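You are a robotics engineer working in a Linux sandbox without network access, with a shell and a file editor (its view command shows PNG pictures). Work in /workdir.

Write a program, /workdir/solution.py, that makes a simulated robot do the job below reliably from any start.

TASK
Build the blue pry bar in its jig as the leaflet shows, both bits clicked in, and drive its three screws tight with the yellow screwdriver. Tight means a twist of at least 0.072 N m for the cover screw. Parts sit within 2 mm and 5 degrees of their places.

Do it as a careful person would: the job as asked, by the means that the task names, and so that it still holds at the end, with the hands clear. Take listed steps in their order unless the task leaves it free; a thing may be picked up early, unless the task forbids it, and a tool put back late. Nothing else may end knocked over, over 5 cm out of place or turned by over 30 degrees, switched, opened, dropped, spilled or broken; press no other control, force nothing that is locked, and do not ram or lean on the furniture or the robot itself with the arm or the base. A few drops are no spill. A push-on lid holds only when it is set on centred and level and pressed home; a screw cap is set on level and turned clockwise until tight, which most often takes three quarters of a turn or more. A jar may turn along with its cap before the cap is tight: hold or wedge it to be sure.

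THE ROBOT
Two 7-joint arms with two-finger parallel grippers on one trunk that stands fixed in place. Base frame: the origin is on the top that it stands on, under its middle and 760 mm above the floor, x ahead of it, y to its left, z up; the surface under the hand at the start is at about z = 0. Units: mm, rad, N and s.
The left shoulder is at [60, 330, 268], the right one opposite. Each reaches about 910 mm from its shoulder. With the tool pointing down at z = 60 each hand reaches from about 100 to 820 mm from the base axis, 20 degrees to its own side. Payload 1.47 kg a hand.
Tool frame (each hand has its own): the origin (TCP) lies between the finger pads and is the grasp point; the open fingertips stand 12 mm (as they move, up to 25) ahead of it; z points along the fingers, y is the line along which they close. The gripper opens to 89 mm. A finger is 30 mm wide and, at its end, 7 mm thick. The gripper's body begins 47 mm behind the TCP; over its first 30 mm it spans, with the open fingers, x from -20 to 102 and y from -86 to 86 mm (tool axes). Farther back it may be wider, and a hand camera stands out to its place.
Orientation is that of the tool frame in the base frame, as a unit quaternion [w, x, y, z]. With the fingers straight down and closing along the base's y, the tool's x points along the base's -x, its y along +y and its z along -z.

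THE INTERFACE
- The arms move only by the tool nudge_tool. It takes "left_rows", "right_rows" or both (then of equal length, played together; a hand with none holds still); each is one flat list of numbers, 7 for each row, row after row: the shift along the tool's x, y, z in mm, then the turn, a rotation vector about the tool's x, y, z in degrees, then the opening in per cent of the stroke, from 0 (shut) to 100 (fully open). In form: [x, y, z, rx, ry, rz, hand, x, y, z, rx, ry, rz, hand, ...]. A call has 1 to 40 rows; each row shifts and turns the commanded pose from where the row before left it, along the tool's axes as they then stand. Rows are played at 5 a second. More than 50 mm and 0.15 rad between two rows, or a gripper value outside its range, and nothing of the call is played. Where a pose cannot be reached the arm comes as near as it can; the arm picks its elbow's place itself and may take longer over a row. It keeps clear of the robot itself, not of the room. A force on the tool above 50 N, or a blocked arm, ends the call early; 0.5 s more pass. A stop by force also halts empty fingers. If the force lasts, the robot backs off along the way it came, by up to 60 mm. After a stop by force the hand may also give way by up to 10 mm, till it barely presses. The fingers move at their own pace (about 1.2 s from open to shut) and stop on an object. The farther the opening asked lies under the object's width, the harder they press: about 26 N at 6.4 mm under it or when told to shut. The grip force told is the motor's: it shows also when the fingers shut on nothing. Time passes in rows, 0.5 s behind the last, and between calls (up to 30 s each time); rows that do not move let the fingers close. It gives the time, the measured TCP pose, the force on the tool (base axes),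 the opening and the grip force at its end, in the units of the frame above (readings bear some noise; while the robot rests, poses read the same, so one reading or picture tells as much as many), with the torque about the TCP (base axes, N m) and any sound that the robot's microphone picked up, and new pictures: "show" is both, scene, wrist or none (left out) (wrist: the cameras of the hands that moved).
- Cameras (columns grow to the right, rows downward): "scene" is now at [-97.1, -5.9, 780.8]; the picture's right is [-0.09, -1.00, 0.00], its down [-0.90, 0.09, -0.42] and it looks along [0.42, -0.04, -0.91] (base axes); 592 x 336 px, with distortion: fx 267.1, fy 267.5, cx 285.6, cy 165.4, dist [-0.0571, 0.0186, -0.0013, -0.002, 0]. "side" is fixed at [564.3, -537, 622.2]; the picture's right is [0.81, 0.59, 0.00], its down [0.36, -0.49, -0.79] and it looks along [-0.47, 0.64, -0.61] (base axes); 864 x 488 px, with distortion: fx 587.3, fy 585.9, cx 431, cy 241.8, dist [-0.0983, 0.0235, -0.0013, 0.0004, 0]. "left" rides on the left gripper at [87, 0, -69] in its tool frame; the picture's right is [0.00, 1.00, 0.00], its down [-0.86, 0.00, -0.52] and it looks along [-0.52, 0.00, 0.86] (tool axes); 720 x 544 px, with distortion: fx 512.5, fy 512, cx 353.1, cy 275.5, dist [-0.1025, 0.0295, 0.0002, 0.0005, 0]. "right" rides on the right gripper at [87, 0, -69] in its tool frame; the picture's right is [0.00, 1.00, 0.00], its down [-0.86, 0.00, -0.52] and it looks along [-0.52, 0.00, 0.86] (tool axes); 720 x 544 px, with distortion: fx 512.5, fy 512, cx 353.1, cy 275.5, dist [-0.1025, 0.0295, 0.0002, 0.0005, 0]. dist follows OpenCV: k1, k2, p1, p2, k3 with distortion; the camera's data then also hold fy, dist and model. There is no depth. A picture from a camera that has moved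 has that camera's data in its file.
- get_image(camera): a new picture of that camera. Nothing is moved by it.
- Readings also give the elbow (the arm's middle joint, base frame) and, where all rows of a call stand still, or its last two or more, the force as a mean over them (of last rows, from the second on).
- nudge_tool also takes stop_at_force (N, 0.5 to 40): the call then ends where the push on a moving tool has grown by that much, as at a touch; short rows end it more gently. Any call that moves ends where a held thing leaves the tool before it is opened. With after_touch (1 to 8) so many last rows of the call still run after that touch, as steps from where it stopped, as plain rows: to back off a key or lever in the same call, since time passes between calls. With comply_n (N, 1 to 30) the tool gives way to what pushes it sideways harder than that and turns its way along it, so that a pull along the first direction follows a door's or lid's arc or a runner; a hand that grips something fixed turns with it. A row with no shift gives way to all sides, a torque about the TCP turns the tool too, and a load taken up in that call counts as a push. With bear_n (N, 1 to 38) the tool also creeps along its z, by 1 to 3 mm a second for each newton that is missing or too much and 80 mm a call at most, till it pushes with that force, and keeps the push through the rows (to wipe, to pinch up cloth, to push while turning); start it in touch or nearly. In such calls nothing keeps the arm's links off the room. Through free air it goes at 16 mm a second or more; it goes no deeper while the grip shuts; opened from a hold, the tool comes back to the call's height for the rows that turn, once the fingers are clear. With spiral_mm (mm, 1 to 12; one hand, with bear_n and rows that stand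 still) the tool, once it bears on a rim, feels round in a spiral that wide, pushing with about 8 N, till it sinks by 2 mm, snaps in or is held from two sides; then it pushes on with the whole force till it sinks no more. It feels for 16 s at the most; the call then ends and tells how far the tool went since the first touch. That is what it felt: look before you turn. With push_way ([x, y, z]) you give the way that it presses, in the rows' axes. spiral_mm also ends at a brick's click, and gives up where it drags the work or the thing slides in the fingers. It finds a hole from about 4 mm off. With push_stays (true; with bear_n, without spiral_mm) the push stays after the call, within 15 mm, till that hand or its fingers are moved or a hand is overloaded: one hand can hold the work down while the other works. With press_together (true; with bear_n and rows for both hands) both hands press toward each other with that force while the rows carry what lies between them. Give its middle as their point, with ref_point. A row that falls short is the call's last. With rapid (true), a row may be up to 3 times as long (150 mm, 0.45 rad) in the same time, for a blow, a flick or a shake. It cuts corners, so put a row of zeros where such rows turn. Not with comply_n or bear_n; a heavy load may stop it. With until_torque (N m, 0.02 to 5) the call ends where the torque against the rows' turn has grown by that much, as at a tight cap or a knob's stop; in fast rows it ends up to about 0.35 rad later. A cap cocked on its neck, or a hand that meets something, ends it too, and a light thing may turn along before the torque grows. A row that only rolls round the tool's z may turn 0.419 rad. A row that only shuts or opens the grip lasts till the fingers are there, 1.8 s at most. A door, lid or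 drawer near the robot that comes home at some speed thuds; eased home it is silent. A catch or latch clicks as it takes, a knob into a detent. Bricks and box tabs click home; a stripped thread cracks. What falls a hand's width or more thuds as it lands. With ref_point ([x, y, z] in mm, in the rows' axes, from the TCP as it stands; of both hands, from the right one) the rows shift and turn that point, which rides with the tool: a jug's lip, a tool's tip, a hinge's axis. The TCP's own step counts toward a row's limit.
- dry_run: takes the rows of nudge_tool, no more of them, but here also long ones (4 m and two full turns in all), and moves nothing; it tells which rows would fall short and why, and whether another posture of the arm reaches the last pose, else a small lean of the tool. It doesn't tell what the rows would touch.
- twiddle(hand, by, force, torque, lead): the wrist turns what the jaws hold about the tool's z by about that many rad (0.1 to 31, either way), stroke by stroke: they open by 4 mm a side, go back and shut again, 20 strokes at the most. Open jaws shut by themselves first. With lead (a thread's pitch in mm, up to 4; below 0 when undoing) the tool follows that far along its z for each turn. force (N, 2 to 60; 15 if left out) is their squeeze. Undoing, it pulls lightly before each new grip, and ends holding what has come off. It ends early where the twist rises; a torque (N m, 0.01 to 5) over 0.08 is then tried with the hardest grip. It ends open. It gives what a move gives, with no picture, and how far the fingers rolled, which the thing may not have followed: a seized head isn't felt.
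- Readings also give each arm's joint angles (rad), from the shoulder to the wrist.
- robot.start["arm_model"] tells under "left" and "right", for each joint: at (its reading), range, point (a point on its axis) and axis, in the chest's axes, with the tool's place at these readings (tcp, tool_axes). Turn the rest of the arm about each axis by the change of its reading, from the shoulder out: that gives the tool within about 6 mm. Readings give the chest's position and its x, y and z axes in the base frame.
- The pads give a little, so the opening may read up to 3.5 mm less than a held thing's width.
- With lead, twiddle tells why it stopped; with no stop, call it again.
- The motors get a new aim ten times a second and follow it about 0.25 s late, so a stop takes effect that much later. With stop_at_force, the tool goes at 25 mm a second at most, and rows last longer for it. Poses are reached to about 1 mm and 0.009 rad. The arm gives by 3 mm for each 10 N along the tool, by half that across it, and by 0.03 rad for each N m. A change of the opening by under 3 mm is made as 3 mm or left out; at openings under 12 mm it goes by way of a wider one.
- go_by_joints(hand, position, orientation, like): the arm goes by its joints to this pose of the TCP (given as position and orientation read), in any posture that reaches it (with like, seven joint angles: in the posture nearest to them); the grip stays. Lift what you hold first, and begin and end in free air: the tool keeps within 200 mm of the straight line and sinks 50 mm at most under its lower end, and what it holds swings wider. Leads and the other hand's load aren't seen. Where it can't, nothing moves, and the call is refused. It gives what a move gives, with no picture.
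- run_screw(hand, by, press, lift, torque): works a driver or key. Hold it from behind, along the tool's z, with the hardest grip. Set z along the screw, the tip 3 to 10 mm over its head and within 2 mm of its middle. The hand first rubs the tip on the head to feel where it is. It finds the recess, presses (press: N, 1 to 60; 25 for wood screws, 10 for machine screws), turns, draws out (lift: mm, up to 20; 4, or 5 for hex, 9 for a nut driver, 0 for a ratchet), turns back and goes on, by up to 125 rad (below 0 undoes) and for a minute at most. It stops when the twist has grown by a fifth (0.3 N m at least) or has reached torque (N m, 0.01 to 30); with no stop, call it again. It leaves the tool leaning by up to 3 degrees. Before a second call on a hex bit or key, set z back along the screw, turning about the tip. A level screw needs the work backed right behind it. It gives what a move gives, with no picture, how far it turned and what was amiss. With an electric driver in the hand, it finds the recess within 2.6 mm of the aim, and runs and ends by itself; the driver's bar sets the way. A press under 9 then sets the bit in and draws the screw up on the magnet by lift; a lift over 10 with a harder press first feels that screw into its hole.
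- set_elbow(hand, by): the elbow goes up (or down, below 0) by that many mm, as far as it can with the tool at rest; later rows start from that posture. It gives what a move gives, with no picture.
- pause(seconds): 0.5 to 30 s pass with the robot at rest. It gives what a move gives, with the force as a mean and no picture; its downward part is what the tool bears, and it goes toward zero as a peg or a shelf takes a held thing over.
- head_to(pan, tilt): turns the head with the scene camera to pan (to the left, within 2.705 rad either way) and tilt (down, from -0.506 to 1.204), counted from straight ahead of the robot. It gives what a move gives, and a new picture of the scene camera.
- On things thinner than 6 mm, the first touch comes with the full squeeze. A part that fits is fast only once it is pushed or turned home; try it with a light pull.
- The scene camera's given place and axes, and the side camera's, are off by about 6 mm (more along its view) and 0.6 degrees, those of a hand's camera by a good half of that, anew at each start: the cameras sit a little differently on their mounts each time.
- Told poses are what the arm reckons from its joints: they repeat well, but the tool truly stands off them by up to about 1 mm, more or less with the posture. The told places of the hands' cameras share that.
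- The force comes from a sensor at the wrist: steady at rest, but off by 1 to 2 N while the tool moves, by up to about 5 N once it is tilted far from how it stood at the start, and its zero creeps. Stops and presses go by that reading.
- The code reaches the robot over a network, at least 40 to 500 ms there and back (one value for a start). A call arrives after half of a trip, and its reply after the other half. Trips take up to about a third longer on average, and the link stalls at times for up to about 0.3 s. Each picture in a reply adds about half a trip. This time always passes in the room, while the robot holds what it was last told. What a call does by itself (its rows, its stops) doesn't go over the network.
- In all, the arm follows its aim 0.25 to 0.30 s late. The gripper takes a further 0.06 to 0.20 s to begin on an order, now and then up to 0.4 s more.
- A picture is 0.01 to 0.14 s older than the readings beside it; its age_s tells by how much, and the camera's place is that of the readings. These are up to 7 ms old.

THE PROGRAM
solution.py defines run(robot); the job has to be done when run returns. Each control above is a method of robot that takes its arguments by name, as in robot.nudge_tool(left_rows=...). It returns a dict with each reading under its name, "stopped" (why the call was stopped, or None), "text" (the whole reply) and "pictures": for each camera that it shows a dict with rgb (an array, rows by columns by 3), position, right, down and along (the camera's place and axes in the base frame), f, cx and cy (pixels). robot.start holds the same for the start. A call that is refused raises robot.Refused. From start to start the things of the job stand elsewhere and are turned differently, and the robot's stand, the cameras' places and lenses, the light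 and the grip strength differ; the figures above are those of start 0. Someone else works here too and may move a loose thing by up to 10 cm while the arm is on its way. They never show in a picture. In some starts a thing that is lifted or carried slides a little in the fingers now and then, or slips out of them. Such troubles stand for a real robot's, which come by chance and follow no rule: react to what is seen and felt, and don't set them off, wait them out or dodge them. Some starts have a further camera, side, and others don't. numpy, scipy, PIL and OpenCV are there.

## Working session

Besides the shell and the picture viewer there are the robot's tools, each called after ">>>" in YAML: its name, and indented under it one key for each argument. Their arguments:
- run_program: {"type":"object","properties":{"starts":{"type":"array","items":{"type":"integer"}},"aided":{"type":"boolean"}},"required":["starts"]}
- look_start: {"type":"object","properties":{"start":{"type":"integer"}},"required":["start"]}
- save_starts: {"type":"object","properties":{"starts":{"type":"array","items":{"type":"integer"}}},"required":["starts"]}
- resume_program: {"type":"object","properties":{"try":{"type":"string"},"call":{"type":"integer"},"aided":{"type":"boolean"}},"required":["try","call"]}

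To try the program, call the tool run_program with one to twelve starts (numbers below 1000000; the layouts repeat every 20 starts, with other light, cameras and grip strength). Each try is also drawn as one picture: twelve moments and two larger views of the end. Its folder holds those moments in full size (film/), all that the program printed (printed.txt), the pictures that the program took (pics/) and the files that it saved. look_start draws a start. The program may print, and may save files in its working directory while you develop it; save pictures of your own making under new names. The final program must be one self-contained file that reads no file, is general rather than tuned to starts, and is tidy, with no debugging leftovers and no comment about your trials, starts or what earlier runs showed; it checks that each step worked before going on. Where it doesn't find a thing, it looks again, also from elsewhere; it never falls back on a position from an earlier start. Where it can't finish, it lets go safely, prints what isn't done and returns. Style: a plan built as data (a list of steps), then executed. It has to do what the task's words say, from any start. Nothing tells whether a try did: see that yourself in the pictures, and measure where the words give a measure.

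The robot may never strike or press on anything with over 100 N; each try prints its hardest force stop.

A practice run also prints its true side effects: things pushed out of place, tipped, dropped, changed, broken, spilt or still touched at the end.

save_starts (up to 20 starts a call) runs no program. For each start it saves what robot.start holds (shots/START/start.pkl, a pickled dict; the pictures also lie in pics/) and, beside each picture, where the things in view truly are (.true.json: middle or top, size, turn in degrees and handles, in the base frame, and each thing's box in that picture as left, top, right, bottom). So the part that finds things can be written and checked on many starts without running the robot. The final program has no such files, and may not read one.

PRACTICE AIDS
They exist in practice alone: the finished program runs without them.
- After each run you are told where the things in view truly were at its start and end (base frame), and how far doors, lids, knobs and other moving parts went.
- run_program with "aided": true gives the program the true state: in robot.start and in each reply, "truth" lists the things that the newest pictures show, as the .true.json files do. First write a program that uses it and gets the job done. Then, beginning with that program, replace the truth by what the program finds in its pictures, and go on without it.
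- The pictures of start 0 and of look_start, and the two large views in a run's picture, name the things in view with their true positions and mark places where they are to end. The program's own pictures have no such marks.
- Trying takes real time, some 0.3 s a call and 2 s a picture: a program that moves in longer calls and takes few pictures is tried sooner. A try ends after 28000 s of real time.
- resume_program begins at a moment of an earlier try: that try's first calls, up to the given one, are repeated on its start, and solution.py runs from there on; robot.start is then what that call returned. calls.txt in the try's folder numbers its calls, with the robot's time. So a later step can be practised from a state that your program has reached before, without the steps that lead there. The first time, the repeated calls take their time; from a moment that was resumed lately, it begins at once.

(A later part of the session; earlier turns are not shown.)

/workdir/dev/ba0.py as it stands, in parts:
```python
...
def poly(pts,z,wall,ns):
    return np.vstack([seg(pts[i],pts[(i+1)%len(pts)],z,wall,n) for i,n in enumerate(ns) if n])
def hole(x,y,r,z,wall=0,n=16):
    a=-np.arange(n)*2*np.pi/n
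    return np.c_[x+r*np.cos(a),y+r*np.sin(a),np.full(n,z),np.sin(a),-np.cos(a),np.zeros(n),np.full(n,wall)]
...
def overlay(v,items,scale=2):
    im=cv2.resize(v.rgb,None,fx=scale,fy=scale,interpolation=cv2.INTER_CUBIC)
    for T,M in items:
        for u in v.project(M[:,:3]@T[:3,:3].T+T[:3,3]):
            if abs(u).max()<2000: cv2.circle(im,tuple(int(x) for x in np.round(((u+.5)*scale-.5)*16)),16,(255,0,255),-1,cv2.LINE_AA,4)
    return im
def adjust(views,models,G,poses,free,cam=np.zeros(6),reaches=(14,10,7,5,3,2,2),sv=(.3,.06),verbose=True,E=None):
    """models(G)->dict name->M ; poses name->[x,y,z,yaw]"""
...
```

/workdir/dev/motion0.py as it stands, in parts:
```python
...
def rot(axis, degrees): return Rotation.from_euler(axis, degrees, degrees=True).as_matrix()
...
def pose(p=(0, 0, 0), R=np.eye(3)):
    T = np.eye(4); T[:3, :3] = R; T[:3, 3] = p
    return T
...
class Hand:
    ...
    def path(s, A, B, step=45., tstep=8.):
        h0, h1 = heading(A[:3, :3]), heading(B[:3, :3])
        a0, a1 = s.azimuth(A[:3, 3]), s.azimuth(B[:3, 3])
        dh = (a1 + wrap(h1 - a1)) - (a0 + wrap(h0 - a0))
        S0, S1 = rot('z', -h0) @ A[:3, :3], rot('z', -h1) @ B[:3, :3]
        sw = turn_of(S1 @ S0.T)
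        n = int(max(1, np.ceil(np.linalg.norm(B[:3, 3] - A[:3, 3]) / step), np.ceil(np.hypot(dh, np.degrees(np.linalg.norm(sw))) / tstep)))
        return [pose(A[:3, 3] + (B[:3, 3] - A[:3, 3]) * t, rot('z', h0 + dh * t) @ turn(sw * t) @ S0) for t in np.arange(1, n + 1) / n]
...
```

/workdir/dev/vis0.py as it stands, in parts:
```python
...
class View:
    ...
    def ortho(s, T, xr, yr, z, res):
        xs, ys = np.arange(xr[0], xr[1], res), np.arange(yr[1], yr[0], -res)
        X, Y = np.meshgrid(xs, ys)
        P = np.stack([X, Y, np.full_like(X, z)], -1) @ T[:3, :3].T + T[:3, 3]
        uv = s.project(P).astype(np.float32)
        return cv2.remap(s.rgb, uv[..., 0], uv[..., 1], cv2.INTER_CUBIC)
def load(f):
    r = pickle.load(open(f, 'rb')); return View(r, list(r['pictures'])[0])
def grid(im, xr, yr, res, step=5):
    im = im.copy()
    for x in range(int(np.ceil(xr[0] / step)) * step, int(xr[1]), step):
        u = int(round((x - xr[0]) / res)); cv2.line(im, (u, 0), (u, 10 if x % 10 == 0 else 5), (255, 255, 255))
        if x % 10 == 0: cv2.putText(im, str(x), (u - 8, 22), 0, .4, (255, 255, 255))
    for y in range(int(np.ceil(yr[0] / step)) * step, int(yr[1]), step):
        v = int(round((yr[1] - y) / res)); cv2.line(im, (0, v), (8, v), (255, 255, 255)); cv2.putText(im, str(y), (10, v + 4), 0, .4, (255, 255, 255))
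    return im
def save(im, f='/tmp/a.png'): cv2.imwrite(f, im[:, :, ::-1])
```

View /tmp/a.png

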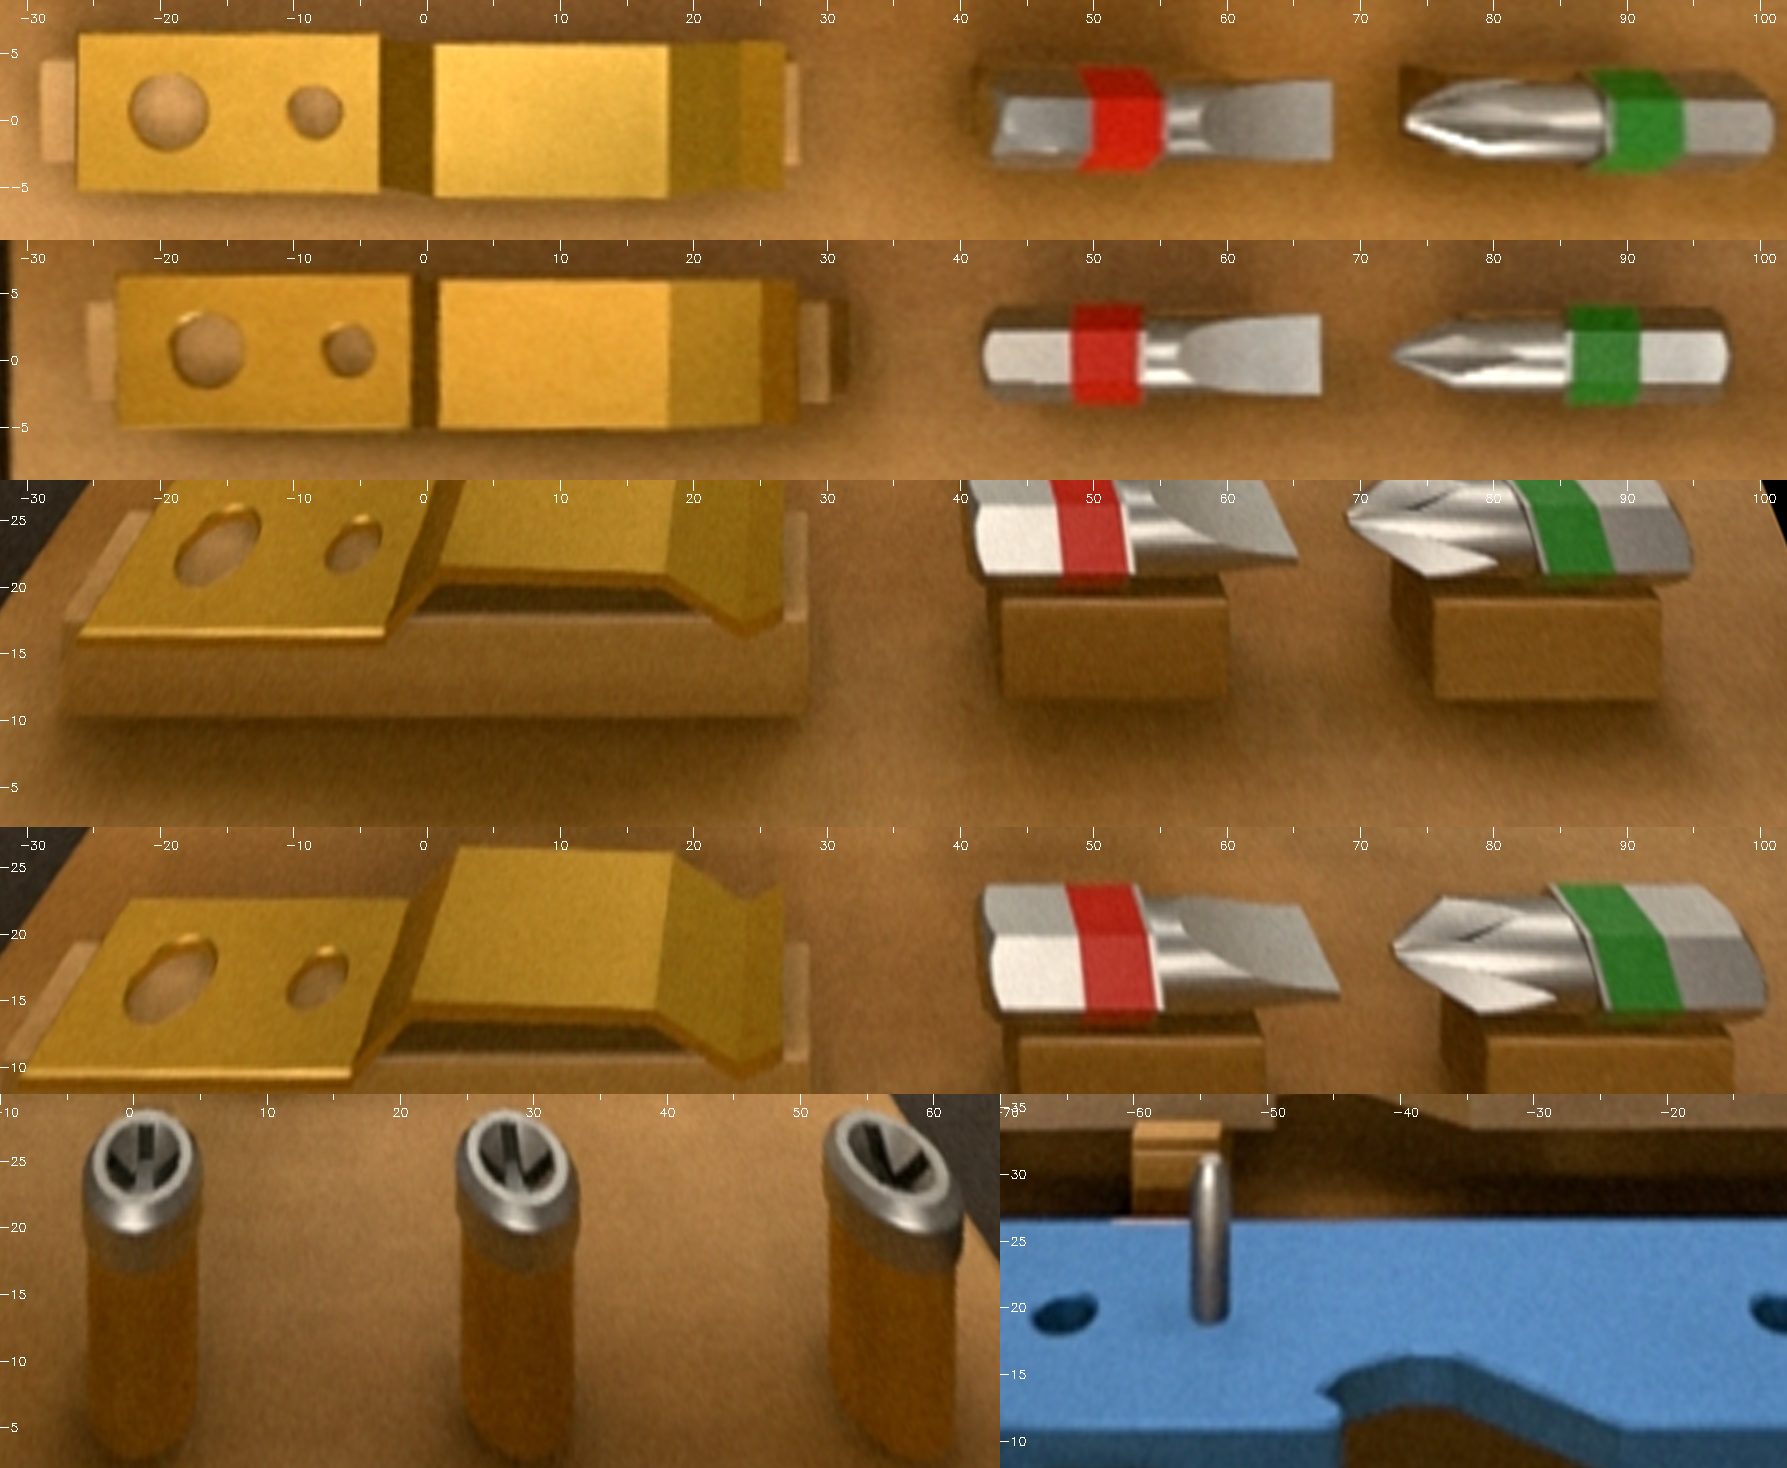

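```bash
cd /workdir; python3 - <<'EOF'
import sys; sys.path.insert(0,'/workdir/dev')
from ba0 import *
vs=[load(f) for f in sorted(glob.glob('/workdir/runs/005_start5/jig*.pkl'))]
T=pose([210,-197,0],rot('z',-84))
res=.2; xr=(-125,125); yr=(-40,40)
a=grid(vs[4].ortho(T,xr,yr,14,res),xr,yr,res); b=grid(vs[1].ortho(T@pose(R=rot('x',90)),xr,(-40,50),0,res),xr,(-40,50),res)
ds=[load(f) for f in sorted(glob.glob('/workdir/runs/005_start5/drv*.pkl'))]
T=pose([336,-262,0],rot('z',-90))
c=grid(ds[3].ortho(T,xr,(-25,25),15,res),xr,(-25,25),res); d=grid(ds[4].ortho(T,xr,(-25,25),15,res),xr,(-25,25),res)
save(np.vstack([a,b,c,d]))
EOF
```

```text
(no output)
```

View /tmp/a.png

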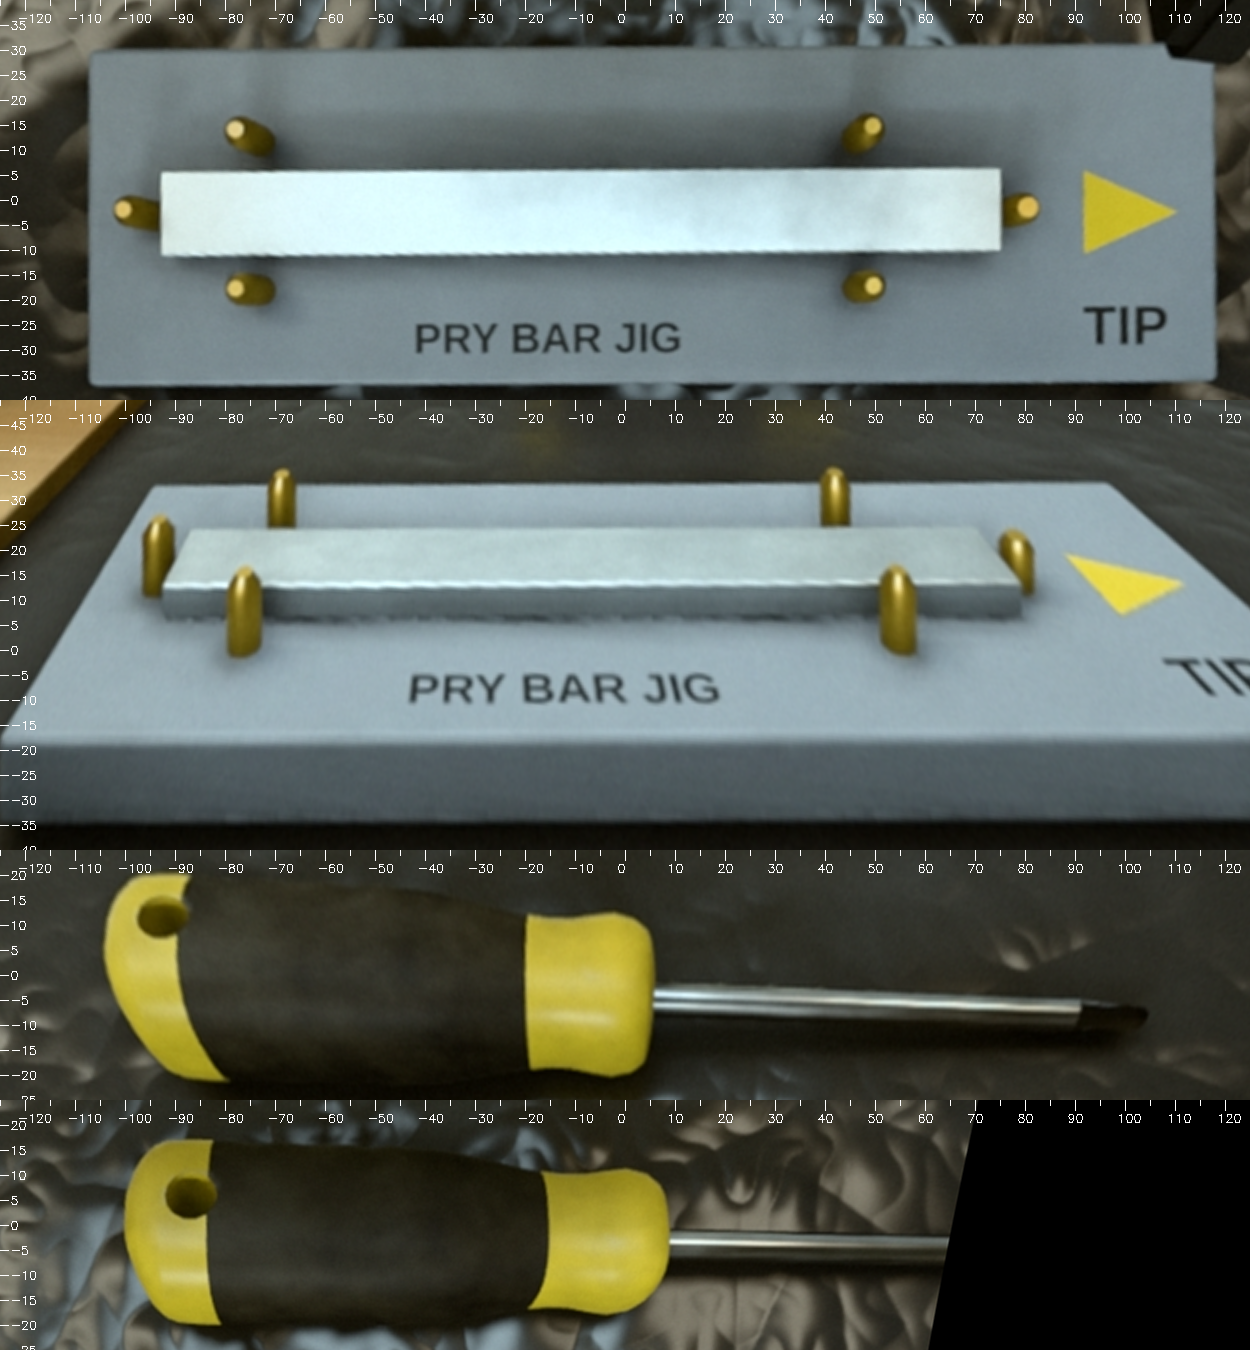

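```bash
cd /workdir; cat > dev/ba1.py <<'EOF'
import sys; sys.path.insert(0,'/workdir/dev')
from ba0 import *
J0=dict(L=110.,W=33.,zb=14.,b0=-91.,b1=66.,bw=8.,zt=21.,t0=85.,t1=103.,tw=8.,pa=-76.,pb=41.,py=14.4,pz=29.,pr=1.5,pe0=-95.,pe1=71.,pz1=26.,pr1=1.9)
def disc(x,y,r,z): return hole(x,y,r,z,n=8)
def jig(g):
    L,W=g['L'],g['W']
    return dict(jig=np.vstack([poly([(-L,-W),(L,-W),(L,W),(-L,W)],g['zb'],14,[40,14,40,14]),poly([(g['b0'],-g['bw']),(g['b1'],-g['bw']),(g['b1'],g['bw']),(g['b0'],g['bw'])],g['zt'],7,[30,6,30,6]),
      poly([(g['t0'],-g['tw']),(g['t1'],0),(g['t0'],g['tw'])],g['zb'],0,[8,8,8])]+[disc(g[k],s*g['py'],g['pr'],g['pz']) for k in('pa','pb') for s in(-1,1)]+[disc(g['pe0'],0,g['pr'],g['pz']),disc(g['pe1'],0,g['pr1'],g['pz1'])]))
if __name__=='__main__':
    vs=[load(f) for f in sorted(glob.glob('/workdir/runs/005_start5/jig*.pkl'))]
    poses=dict(jig=[210,-197,0,-84])
    c,g,ps,es,r=adjust(vs,jig,J0,poses,[],reaches=(20,14,10,7))
    c,g,ps,es,r=adjust(vs,jig,J0,ps,[k for k in J0 if k not in('zb',)],cam=c,reaches=(5,5,4,3,2,2))
    print({k:round(float(v),2) for k,v in g.items()}); print({k:np.round(v,2) for k,v in ps.items()}); print(np.round(es,2)); print([round(float(np.median(abs(x))),2) for x in r])
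    pickle.dump((c,g,ps,es,[v.T for v in vs]),open('/workdir/dev/ba_jig.pkl','wb'))
    T=pose([*ps['jig'][:3]],rot('z',ps['jig'][3]))
    a=overlay(vs[4],[(T,jig(g)['jig'])],2)[350:750]; b=overlay(vs[2],[(T,jig(g)['jig'])],2)[300:850]
    f=[load('/workdir/runs/005_start5/fing%02d.pkl'%k) for k in (89,30)]
    ff=np.hstack([cv2.resize((255*(im/255.)**.6).astype(np.uint8),None,fx=3,fy=3,interpolation=cv2.INTER_CUBIC) for im in (f[0].rgb[330:530,20:200],f[1].rgb[330:530,200:500])])
    save(np.vstack([a,b,ff]))
EOF
python3 dev/ba1.py
```

```text
20 [3.98 0.97 3.89 0.1  0.3  0.14] 1486 0.9
14 [4.15 0.97 4.23 0.1  0.3  0.16] 1710 0.66
10 [4.14 1.06 4.24 0.11 0.3  0.17] 1699 0.56
7 [4.18 1.16 4.27 0.13 0.3  0.17] 1693 0.5
5 [ 4.17 -0.17  5.   -0.15  0.3   0.12] 1675 0.25
5 [ 4.15 -0.21  5.06 -0.16  0.3   0.11] 1709 0.24
4 [ 4.11 -0.36  5.15 -0.2   0.31  0.09] 1705 0.23
3 [ 4.06 -0.54  5.24 -0.24  0.33  0.08] 1690 0.2
2 [ 4.01 -0.66  5.35 -0.28  0.34  0.07] 1672 0.19
2 [ 4.   -0.66  5.36 -0.28  0.34  0.08] 1665 0.18
{'L': 109.61, 'W': 32.75, 'zb': 14.0, 'b0': -92.66, 'b1': 65.82, 'bw': 7.85, 'zt': 20.29, 't0': 84.17, 't1': 102.21, 'tw': 8.06, 'pa': -75.85, 'pb': 40.1, 'py': 14.47, 'pz': 27.35, 'pr': 1.41, 'pe0': -96.35, 'pe1': 69.55, 'pz1': 23.63, 'pr1': 1.8}
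{'jig': array([ 208.73, -197.1 ,    0.  ,  -83.8 ])}
[[-0.28  0.02 -0.08  0.05 -0.01  0.02]
 [-0.48  0.22 -0.19  0.07  0.03  0.03]
 [ 0.3   0.05  0.01 -0.04  0.02 -0.03]
 [ 0.27 -0.11  0.4  -0.07 -0.    0.03]
 [ 0.44 -0.13 -0.14 -0.07 -0.01  0.01]
 [ 0.05 -0.18 -0.    0.05 -0.01 -0.02]
 [-0.2  -0.02 -0.06 -0.    0.    0.01]
 [ 0.05 -0.06 -0.17  0.02  0.02 -0.04]
 [-0.12  0.17 -0.18 -0.03 -0.03  0.  ]
 [-0.03  0.04 -0.26  0.02 -0.01 -0.01]]
[0.15, 0.15, 0.11, 0.16, 0.16, 0.22, 0.24, 0.21, 0.19, 0.17]
```

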